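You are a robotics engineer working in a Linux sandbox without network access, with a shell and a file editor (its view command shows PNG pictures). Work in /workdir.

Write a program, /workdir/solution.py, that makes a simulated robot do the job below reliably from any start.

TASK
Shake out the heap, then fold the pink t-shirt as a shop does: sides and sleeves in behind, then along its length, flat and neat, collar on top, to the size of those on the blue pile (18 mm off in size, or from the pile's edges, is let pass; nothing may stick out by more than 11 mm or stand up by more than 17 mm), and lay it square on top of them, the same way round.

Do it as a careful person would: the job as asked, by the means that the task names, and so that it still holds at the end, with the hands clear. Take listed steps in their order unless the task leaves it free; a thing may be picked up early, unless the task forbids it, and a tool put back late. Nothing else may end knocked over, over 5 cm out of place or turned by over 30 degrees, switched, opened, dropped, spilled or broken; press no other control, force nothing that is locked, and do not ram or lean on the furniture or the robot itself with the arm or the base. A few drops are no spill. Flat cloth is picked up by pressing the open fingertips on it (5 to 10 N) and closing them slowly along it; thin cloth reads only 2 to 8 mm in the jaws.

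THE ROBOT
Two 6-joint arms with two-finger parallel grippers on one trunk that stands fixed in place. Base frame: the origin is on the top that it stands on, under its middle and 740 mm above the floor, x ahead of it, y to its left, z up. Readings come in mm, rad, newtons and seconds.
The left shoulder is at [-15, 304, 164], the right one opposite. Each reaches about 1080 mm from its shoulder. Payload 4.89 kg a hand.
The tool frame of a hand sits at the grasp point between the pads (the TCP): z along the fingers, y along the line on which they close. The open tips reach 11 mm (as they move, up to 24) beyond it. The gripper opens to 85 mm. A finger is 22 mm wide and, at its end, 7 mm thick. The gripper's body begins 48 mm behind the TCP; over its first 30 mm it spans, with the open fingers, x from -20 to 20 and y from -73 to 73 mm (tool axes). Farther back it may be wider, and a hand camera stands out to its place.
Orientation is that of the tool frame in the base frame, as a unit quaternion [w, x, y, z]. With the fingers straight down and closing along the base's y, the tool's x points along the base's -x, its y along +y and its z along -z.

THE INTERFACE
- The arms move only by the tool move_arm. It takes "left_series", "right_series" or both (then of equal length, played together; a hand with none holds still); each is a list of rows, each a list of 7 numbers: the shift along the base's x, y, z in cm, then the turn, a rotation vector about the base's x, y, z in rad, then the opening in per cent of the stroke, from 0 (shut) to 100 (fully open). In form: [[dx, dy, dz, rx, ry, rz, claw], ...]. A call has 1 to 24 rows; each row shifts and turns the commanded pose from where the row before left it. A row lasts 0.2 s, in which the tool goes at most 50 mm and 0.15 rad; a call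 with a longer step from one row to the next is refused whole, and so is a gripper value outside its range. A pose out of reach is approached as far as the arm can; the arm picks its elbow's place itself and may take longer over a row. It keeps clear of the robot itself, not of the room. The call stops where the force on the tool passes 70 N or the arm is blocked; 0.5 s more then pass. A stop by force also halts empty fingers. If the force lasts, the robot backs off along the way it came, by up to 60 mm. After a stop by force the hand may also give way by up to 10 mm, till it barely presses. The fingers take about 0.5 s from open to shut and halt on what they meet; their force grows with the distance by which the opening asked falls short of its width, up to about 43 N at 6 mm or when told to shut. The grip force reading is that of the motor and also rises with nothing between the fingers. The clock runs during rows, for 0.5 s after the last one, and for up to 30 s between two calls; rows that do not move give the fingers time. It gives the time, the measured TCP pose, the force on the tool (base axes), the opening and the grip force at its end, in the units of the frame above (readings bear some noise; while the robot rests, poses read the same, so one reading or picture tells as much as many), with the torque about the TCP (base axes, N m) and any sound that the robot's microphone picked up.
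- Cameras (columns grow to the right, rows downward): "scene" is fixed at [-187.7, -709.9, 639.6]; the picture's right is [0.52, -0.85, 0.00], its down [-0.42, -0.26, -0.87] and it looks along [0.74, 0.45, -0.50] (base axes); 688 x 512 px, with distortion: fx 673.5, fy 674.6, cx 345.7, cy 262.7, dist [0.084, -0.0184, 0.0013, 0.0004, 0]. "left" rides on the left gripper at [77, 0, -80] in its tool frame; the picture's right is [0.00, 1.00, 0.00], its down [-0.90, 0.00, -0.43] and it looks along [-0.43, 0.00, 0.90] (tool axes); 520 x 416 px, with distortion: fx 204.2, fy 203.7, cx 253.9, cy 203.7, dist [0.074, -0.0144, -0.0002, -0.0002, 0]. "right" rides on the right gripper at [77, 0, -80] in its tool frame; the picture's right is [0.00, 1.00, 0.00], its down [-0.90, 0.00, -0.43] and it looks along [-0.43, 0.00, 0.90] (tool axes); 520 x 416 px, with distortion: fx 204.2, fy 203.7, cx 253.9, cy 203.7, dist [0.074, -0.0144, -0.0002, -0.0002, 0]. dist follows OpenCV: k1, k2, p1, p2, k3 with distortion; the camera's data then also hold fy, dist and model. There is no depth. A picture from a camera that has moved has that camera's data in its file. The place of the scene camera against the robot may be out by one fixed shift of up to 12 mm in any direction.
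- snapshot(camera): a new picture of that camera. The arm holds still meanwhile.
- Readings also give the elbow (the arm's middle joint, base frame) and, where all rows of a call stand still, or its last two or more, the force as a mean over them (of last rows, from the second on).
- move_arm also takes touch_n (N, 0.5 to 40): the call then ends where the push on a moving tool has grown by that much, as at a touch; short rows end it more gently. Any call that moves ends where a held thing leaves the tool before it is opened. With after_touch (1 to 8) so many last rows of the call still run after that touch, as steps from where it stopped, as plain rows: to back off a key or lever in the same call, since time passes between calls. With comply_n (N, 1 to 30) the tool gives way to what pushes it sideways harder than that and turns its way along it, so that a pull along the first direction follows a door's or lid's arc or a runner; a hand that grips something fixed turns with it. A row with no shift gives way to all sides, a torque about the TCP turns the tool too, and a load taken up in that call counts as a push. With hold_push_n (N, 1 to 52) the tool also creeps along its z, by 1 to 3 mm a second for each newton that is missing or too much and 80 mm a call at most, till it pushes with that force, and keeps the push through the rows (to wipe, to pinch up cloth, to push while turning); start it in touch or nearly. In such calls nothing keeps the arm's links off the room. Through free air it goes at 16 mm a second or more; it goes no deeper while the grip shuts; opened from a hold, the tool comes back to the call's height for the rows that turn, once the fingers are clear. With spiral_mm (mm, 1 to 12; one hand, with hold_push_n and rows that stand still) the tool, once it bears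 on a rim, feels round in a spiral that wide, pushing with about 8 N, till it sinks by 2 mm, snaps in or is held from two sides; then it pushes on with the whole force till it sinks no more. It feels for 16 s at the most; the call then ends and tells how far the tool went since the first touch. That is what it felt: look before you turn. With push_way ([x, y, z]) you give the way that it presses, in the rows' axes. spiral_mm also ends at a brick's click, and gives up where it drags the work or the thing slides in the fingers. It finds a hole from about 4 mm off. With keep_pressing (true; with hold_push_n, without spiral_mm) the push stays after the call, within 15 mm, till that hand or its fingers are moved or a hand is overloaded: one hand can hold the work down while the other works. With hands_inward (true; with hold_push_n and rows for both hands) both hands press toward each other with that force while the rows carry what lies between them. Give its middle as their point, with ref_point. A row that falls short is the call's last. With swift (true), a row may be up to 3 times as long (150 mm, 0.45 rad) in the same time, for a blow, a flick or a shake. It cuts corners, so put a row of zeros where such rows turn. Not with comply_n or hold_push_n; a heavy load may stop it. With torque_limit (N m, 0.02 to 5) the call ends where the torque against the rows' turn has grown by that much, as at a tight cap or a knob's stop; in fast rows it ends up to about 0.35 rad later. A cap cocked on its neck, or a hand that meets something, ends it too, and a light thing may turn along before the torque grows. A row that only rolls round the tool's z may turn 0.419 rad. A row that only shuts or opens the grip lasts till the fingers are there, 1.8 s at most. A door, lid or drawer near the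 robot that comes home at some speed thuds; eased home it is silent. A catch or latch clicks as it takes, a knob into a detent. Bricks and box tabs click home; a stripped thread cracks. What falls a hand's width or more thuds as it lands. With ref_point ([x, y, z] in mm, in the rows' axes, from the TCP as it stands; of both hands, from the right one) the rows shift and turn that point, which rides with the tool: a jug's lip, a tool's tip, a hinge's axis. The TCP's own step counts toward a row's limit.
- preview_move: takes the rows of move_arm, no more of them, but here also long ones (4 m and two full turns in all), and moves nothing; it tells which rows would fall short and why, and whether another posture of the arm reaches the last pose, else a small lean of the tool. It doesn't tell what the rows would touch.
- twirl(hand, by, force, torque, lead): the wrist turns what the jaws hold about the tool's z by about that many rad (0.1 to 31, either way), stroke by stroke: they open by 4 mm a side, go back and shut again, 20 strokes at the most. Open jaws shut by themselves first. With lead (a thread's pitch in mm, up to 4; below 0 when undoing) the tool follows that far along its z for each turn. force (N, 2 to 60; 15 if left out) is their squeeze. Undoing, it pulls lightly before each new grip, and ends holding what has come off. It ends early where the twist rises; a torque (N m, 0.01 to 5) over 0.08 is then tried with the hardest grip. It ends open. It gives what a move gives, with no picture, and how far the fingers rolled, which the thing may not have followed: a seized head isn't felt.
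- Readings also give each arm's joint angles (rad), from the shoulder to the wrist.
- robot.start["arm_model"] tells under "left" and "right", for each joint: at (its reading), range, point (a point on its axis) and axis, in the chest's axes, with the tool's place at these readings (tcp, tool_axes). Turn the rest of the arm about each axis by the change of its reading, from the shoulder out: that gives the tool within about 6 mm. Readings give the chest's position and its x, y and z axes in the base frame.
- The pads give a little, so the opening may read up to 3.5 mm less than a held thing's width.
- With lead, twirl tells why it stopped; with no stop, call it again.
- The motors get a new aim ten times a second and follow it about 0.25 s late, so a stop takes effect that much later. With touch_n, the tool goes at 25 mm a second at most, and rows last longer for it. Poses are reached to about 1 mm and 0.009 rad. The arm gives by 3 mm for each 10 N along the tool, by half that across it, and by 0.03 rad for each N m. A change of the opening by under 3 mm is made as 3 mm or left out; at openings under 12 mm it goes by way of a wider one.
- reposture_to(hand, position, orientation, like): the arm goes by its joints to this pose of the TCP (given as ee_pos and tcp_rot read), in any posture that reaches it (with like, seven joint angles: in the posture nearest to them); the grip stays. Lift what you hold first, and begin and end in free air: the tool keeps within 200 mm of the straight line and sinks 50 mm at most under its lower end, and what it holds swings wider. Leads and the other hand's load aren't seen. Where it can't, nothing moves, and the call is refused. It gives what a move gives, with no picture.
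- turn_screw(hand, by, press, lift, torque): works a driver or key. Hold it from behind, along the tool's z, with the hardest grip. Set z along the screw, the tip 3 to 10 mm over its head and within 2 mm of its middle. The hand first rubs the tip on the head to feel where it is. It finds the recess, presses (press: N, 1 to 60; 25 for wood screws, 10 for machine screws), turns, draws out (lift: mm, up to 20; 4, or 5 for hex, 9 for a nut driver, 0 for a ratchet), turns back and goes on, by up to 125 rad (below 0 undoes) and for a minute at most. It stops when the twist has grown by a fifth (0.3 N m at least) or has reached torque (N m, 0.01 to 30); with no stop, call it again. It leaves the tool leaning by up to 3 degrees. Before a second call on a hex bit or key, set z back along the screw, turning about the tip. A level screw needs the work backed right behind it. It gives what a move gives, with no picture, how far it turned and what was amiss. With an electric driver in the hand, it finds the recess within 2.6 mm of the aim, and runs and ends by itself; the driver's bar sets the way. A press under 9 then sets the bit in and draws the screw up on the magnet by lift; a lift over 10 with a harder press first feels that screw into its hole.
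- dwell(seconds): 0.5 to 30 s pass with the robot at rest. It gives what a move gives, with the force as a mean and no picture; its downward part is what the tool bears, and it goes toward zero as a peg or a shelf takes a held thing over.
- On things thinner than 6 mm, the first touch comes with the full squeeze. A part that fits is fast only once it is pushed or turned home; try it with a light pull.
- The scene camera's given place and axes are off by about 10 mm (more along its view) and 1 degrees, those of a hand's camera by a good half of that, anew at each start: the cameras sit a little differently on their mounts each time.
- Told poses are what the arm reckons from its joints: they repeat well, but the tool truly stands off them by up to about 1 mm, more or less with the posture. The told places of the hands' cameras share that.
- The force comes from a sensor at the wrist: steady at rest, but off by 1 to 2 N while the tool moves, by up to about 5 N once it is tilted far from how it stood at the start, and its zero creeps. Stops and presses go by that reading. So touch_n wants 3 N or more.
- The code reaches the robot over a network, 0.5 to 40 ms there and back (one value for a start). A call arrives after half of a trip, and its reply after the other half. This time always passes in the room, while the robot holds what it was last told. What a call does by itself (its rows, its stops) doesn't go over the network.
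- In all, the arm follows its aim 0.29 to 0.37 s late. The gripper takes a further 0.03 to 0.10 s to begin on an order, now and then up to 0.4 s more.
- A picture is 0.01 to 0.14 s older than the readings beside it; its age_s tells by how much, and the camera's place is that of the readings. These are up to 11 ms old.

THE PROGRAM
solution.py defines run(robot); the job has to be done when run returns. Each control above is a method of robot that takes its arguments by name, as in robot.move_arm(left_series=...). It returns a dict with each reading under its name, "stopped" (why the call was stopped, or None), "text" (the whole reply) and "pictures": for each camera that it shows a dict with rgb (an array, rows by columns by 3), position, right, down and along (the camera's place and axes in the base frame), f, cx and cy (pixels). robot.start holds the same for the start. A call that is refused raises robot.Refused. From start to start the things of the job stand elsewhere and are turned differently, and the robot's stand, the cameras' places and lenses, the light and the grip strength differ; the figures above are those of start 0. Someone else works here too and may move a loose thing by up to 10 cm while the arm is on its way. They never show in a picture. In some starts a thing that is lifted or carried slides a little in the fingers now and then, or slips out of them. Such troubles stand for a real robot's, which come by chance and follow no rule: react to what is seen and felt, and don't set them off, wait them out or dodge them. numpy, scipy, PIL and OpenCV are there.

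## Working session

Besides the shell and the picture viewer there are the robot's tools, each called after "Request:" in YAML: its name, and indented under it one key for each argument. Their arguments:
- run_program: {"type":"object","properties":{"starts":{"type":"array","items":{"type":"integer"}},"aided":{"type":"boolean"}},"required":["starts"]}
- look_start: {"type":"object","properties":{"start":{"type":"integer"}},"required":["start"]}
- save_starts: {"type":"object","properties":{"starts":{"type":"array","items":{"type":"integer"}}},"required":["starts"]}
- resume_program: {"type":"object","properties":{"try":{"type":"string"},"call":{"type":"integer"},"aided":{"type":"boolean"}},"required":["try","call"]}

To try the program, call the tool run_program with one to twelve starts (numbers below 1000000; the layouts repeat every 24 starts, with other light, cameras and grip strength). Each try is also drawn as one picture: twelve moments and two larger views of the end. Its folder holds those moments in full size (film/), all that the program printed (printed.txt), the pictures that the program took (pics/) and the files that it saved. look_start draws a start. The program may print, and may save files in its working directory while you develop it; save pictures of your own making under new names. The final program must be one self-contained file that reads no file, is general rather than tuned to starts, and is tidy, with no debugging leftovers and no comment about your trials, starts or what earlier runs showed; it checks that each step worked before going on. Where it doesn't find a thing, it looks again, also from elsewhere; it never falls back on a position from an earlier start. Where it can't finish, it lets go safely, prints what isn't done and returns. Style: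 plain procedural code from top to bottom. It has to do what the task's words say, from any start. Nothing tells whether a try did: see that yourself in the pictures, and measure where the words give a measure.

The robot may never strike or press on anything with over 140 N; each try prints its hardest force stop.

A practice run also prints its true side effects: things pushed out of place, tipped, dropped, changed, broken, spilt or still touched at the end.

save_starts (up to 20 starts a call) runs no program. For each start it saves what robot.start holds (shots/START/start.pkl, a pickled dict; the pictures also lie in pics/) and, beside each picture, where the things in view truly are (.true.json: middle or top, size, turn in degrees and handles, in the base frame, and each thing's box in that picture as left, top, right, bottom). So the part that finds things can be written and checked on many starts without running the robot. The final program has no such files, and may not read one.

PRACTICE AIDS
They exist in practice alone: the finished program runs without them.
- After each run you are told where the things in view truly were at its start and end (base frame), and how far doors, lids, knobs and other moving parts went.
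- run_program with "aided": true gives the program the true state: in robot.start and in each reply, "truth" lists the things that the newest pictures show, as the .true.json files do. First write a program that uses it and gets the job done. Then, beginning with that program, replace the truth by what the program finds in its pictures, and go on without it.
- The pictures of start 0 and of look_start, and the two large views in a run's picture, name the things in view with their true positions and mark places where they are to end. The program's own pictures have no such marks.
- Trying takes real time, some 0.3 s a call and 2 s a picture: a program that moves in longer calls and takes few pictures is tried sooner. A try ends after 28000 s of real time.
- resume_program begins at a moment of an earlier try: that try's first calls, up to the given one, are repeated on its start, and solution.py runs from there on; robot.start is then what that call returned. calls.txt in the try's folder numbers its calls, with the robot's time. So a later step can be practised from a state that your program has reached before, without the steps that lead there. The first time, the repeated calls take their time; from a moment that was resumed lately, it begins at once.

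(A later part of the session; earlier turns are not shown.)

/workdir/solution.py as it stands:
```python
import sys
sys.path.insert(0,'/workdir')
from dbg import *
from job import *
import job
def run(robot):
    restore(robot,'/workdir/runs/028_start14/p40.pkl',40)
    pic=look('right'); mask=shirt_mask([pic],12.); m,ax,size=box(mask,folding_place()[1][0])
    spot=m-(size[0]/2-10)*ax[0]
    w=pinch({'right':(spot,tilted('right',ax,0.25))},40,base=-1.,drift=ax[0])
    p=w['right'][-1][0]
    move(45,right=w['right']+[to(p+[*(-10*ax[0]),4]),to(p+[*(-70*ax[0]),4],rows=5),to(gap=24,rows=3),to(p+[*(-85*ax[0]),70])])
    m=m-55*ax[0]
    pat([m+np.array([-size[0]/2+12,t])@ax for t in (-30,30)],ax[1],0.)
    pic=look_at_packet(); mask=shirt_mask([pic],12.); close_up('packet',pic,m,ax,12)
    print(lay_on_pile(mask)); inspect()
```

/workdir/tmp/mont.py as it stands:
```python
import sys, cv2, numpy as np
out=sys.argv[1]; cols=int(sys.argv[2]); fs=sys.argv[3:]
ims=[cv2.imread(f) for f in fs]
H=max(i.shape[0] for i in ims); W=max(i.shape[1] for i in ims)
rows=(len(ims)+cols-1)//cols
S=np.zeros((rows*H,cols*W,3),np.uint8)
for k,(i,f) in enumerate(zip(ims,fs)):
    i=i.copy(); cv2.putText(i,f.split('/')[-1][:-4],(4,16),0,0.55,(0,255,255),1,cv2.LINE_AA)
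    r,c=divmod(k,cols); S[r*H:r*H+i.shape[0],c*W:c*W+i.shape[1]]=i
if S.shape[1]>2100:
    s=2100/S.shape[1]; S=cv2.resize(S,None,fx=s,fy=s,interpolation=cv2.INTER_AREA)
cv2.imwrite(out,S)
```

View /workdir/tmp/m.png

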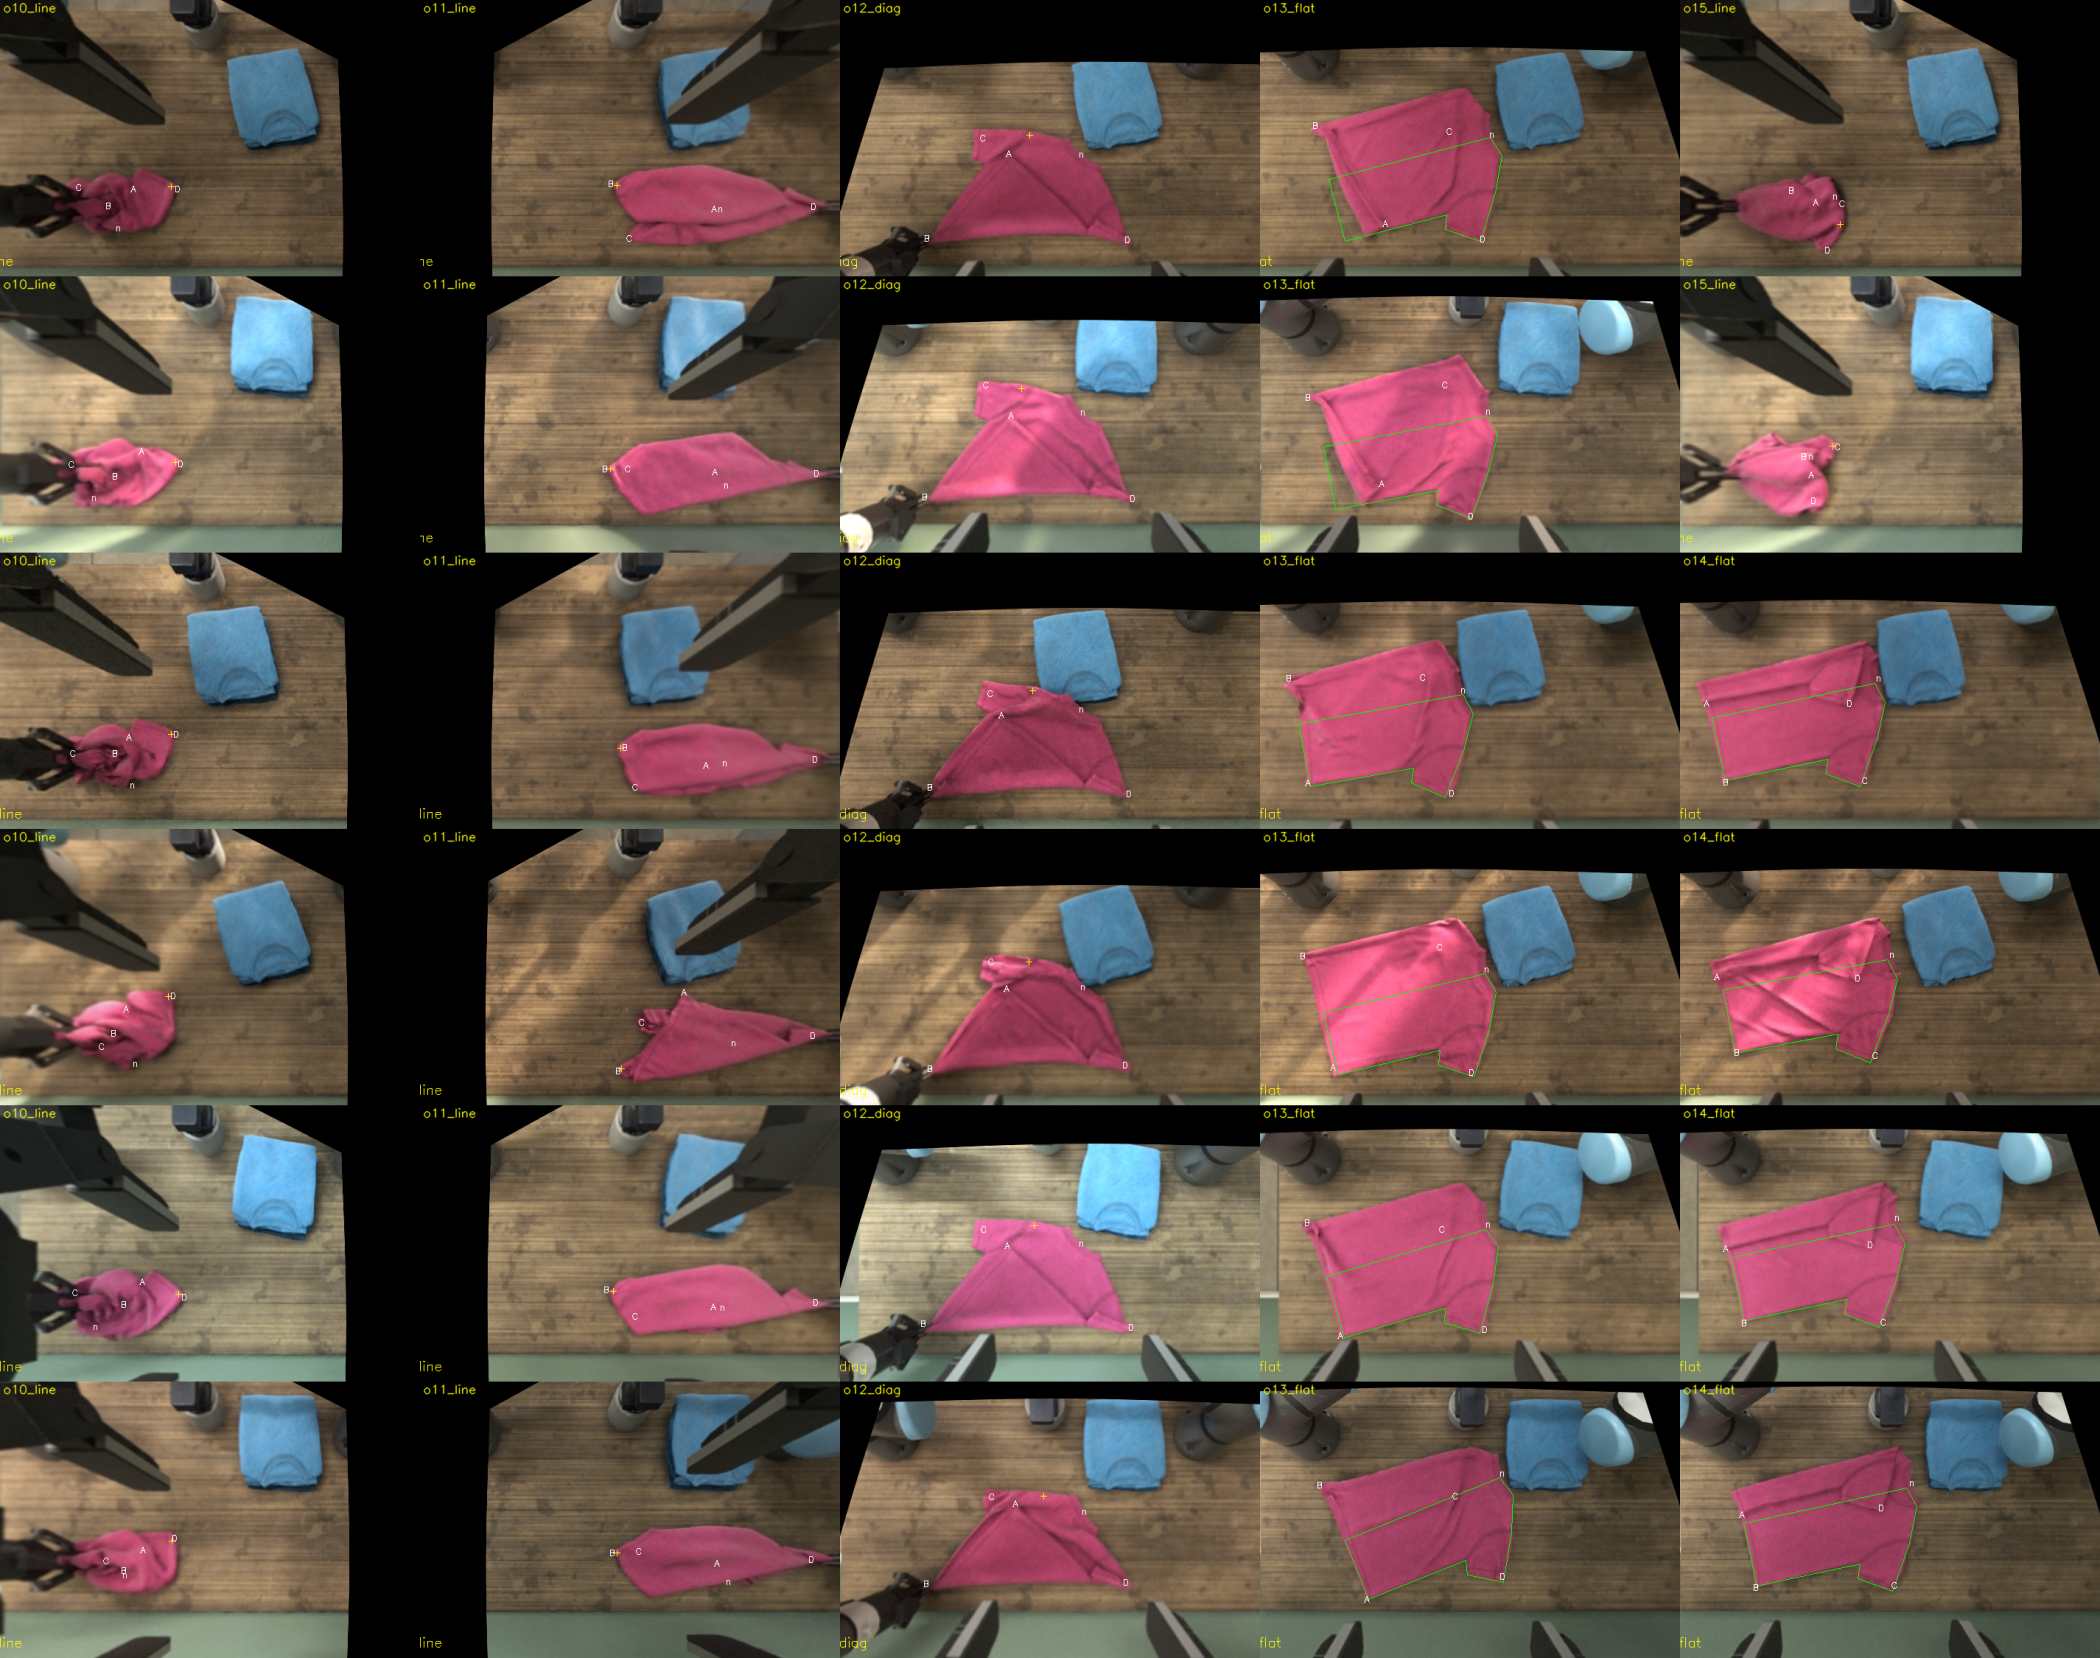

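```bash
cd /workdir; python3 tmp/mont.py tmp/m.png 8 runs/027_*/c*_front.png runs/027_*/c*_back.png; python3 -c "
import cv2;i=cv2.imread('tmp/m.png');cv2.imwrite('tmp/m.png',cv2.resize(i,None,fx=1.15,fy=1.15))"
```

```text
(no output)
```

View /workdir/tmp/m.png

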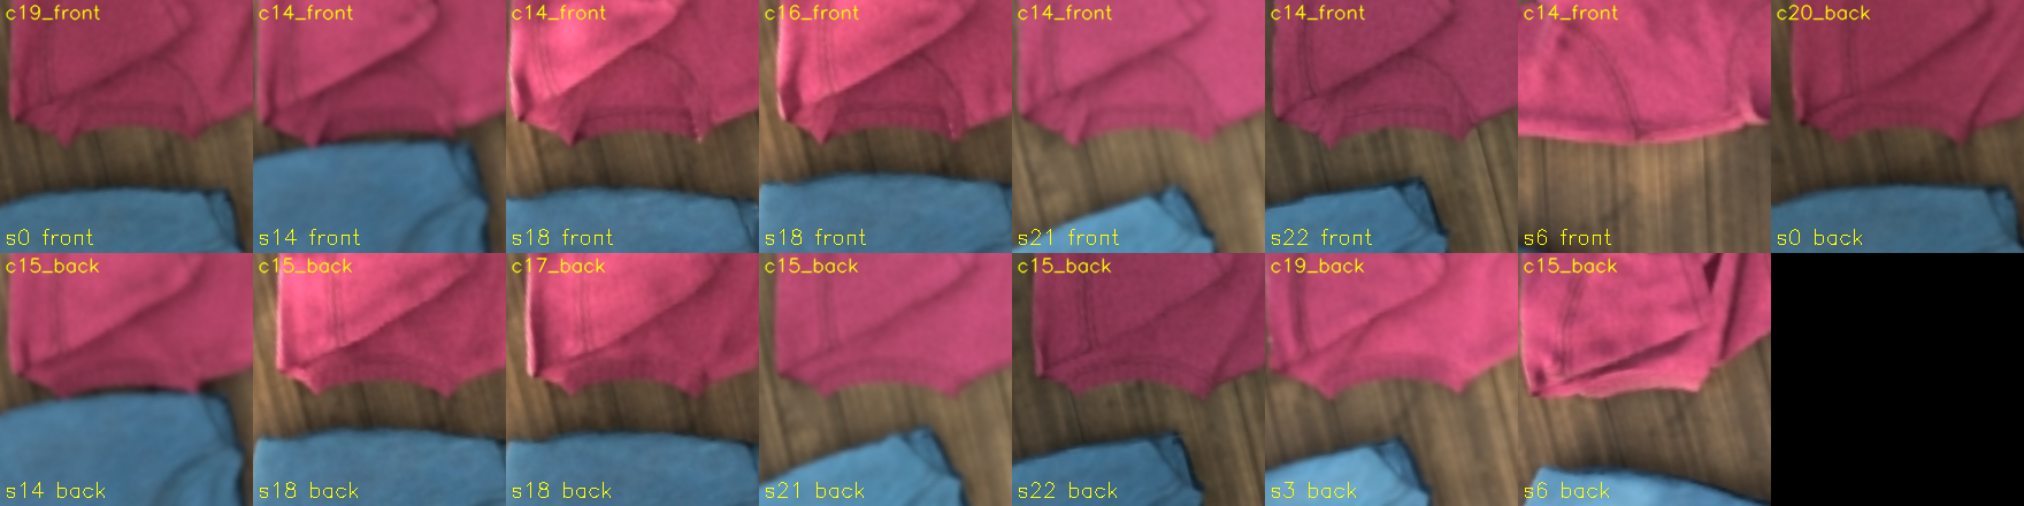

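```bash
cd /workdir; for r in 028 029 030 031 032 033; do echo "=== $r"; tail -n +6 runs/${r}_start14/solution.py; cut -c1-200 runs/${r}_start14/printed.txt; done; python3 tmp/mont.py tmp/m.png 2 runs/029_start14/s42_hang.png runs/030_start14/s42_hang.png runs/034_start14/s44_hang.png runs/034_start14/c*_result.png
```

```text
=== 028
def run(robot):
    restore(robot,'/workdir/runs/027_start14/p16.pkl',30)
    pic=look('right'); mask=shirt_mask([pic],8.)
    print(fold_in_half(mask))
    pic=look_at_packet(); mask=shirt_mask([pic],14.); m,ax,size=box(mask,folding_place()[1][0]); print('packet',size,'top',truth()['top_z']); close_up('packet',pic,m,ax,14)
    def side(name):
        c=m+260*ax[1]-60*ax[0]; c=np.array([m[0]+60,m[1]-330]); d=unit(m-c)
        move(110,right=[to([*c,260],inward('right'),85),to([*c,110],down(np.arctan2(d[1],d[0]),-0.75)),to()])
        s=look('right')['rgb'][::-1,::-1,::-1]; cv2.imwrite(f"c{D['n']:02d}_{name}.png",cv2.resize(s[110:300,140:400],None,fx=2,fy=2,interpolation=cv2.INTER_CUBIC)); print(name,truth()['top_z'])
    side('side0')
    rot=turned('right',-ax[0])
    move(110,right=tips('right',m,150,rot,0))
    for s in (-size[0]/2+14,-size[0]/2+45,20):
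        way=[]
        for t in (-80,-40,0,40,80):
            p=m+np.array([s,t])@ax
            way+=[tips('right',p,50,rot),tips('right',p,2,rot,rows=2),to(),tips('right',p,50,rot)]
        move(60,right=way[:3]); print('force',state['reply']['right_contact_force']); move(60,right=way[3:])
        look('right'); print('row',s,truth()['top_z'])
    move(110,right=tips('right',m,150,rot))
    side('side1')
    pic=look_at_packet(); close_up('packet',pic,m,ax,14)
hem tilt -0.24
True
pile (array([206.2,  87.5]), array([1. , 0.2]), np.float64(1.0), array([ 0.1,  0. , -0. ,  0. ], dtype=float32))
packet [249.5 216.4] top 38.0
side0 38.0
force [-2.3, -0.8, 19.4]
row -110.74432212811777 37.0
force [-2.2, -2.9, 18.1]
row -79.74432212811777 37.0
force [-1.8, -4.8, 19.4]
row 20 34.0
side1 34.0
pile (array([206.3,  87.7]), array([1. , 0.2]), np.float64(1.0), array([ 0.1,  0. , -0. ,  0. ], dtype=float32))
=== 029
def run(robot):
    restore(robot,'/workdir/runs/028_start14/p40.pkl',40)
    pic=look('right'); mask=shirt_mask([pic],12.)
    print(lay_on_pile(mask)); inspect()
    c,ax=state['pile']
    rot=turned('right',ax[0])
    move(110,right=tips('right',c,170,rot,0))
    for t in (-70,70):
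        P=lambda s,z,rows=1: tips('right',c+np.array([s,t])@ax,z,rot,rows=rows)
        move(45,right=[P(40,110),P(45,PILE_TOP+22),P(70,PILE_TOP+18),P(130,PILE_TOP+16,4),P(130,110)])
    inspect()
    pat([c+np.array([s,t])@ax for s in (90,30,-30) for t in (-72,0,72)],ax[1],PILE_TOP)
    inspect()
edges [np.float64(236.84839704676406), np.float64(239.14632346627351)] hang 200.84839704676406
lay leans 0 0
True
result [-16.1 -15.4] [288.2 217.9] 11.0 top 108.0
result [ -6.9 -18. ] [260.2 222.5] 6.9 top 113.0
266.7 ['right hand out of reach, approached as far as the arm can: row 1 (row 1: the arm would meet the other arm; short by 83.0 mm and 0.0 rad)']
result [-36.2  -6.1] [310.6 185.1] 27.1 top 105.0
=== 030
def run(robot):
    restore(robot,'/workdir/runs/028_start14/p40.pkl',40)
    pic=look('right'); mask=shirt_mask([pic],12.)
    print(lay_on_pile(mask)); inspect()
    c,ax=state['pile']
    rot=turned('right',ax[0])
    move(110,right=tips('right',c,170,rot,0))
    for t in (-70,70):
        P=lambda s,z,rows=1: tips('right',c+np.array([s,t])@ax,z,rot,rows=rows)
        move(45,right=[P(40,110),P(45,PILE_TOP+22),P(70,PILE_TOP+18),P(130,PILE_TOP+16,4),P(130,110)])
    inspect()
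    pat([c+np.array([s,t])@ax for s in (90,30,-30) for t in (-72,0,72)],ax[1],PILE_TOP)
    inspect()
edges [np.float64(237.2536491423608), np.float64(239.19981310688377)] hang 185.2536491423608
lay leans 0 0
True
result [ 41.4 -38.7] [221.1 285. ] -15.2 top 83.0
result [ 53.3 -42.7] [214.4 292.2] -3.8 top 76.0
result [ 54.2 -42.1] [215.4 292.9] -6.4 top 68.0
=== 031
def run(robot):
    restore(robot,'/workdir/runs/027_start14/p16.pkl',30)
    pic=look('right'); mask=shirt_mask([pic],8.); m,ax,size=box(mask,folding_place()[1][0])
    press_sides(mask)
    pic=overview(400.,m); mask=shirt_mask([pic],6.); print('top',truth()['top_z']); close_up('strip',pic,m,ax[::-1],8,(140,270))
    print(fold_onto_pile(mask)); inspect()
    c,ax=state['pile']
    pat([c+np.array([s,t])@ax for s in (-105,-40,30,90) for t in (-72,0,72)],ax[1],PILE_TOP)
    inspect()
145.0 ['right hand out of reach, approached as far as the arm can: row 13 (row 13: joint 6 at its end (1 is at the shoulder); short by 8.0 mm and 0.07 rad)']
top 29.0
ends {'left': array([  2.5, 478.9]), 'right': array([  1. , 482.7])} sides [-107.6  106.2]
156.0 ['stopped in row 10 (left hand): the held thing left the tool; the commanded pose is now the measured one']
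False
result [ -11.5 -285.3] [190.  335.1] 17.5 top 67.0
result [ -12.1 -285.4] [190.2 335.2] 17.5 top 67.0
=== 032
def run(robot):
    restore(robot,'/workdir/runs/027_start14/p16.pkl',30)
    pic=look('right'); mask=shirt_mask([pic],8.); m,ax,size=box(mask,folding_place()[1][0])
    press_sides(mask)
    pic=overview(400.,m); mask=shirt_mask([pic],6.); print('top',truth()['top_z']); close_up('strip',pic,m,ax[::-1],8,(140,270))
    if not fold_onto_pile(mask): return
    inspect()
    c,ax=state['pile']
    pat([c+np.array([s,t])@ax for s in (-105,-40,30,90) for t in (-72,0,72)],ax[1],PILE_TOP)
    inspect()
top 27.0
ends {'left': array([  2. , 472.5]), 'right': array([  1.2, 479.5])} sides [-109.1  106.3]
177.5 ['left hand out of reach, approached as far as the arm can: row 4 (row 4: joint 3 at its end (1 is at the shoulder); short by 28.0 mm and 0.017 rad)']
lay leans 0 0 hang 437.3906855043791
result [44.4  0.6] [224.5 235.1] -12.2 top 86.0
result [44.5 -1.7] [226. 234.] -10.3 top 77.0
=== 033
def run(robot):
    restore(robot,'/workdir/runs/032_start14/p32.pkl',32)
    pic=look('right'); mask=shirt_mask([pic],6.)
    if not fold_onto_pile(mask): return
    inspect()
    c,ax=state['pile']
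    pat([c+np.array([s,t])@ax for s in (-105,-40,30,90) for t in (-72,0,72)],ax[1],PILE_TOP)
    inspect()
ends {'left': array([  2. , 474.9]), 'right': array([  1.4, 479.6])} sides [-109.3  106.2]
lay leans 0 0 hang 438.6037963847607
result [20.3  5.7] [239.4 255.1] -1.3 top 90.0
result [21.7  8.4] [246.6 245.1] -3.2 top 83.0
```

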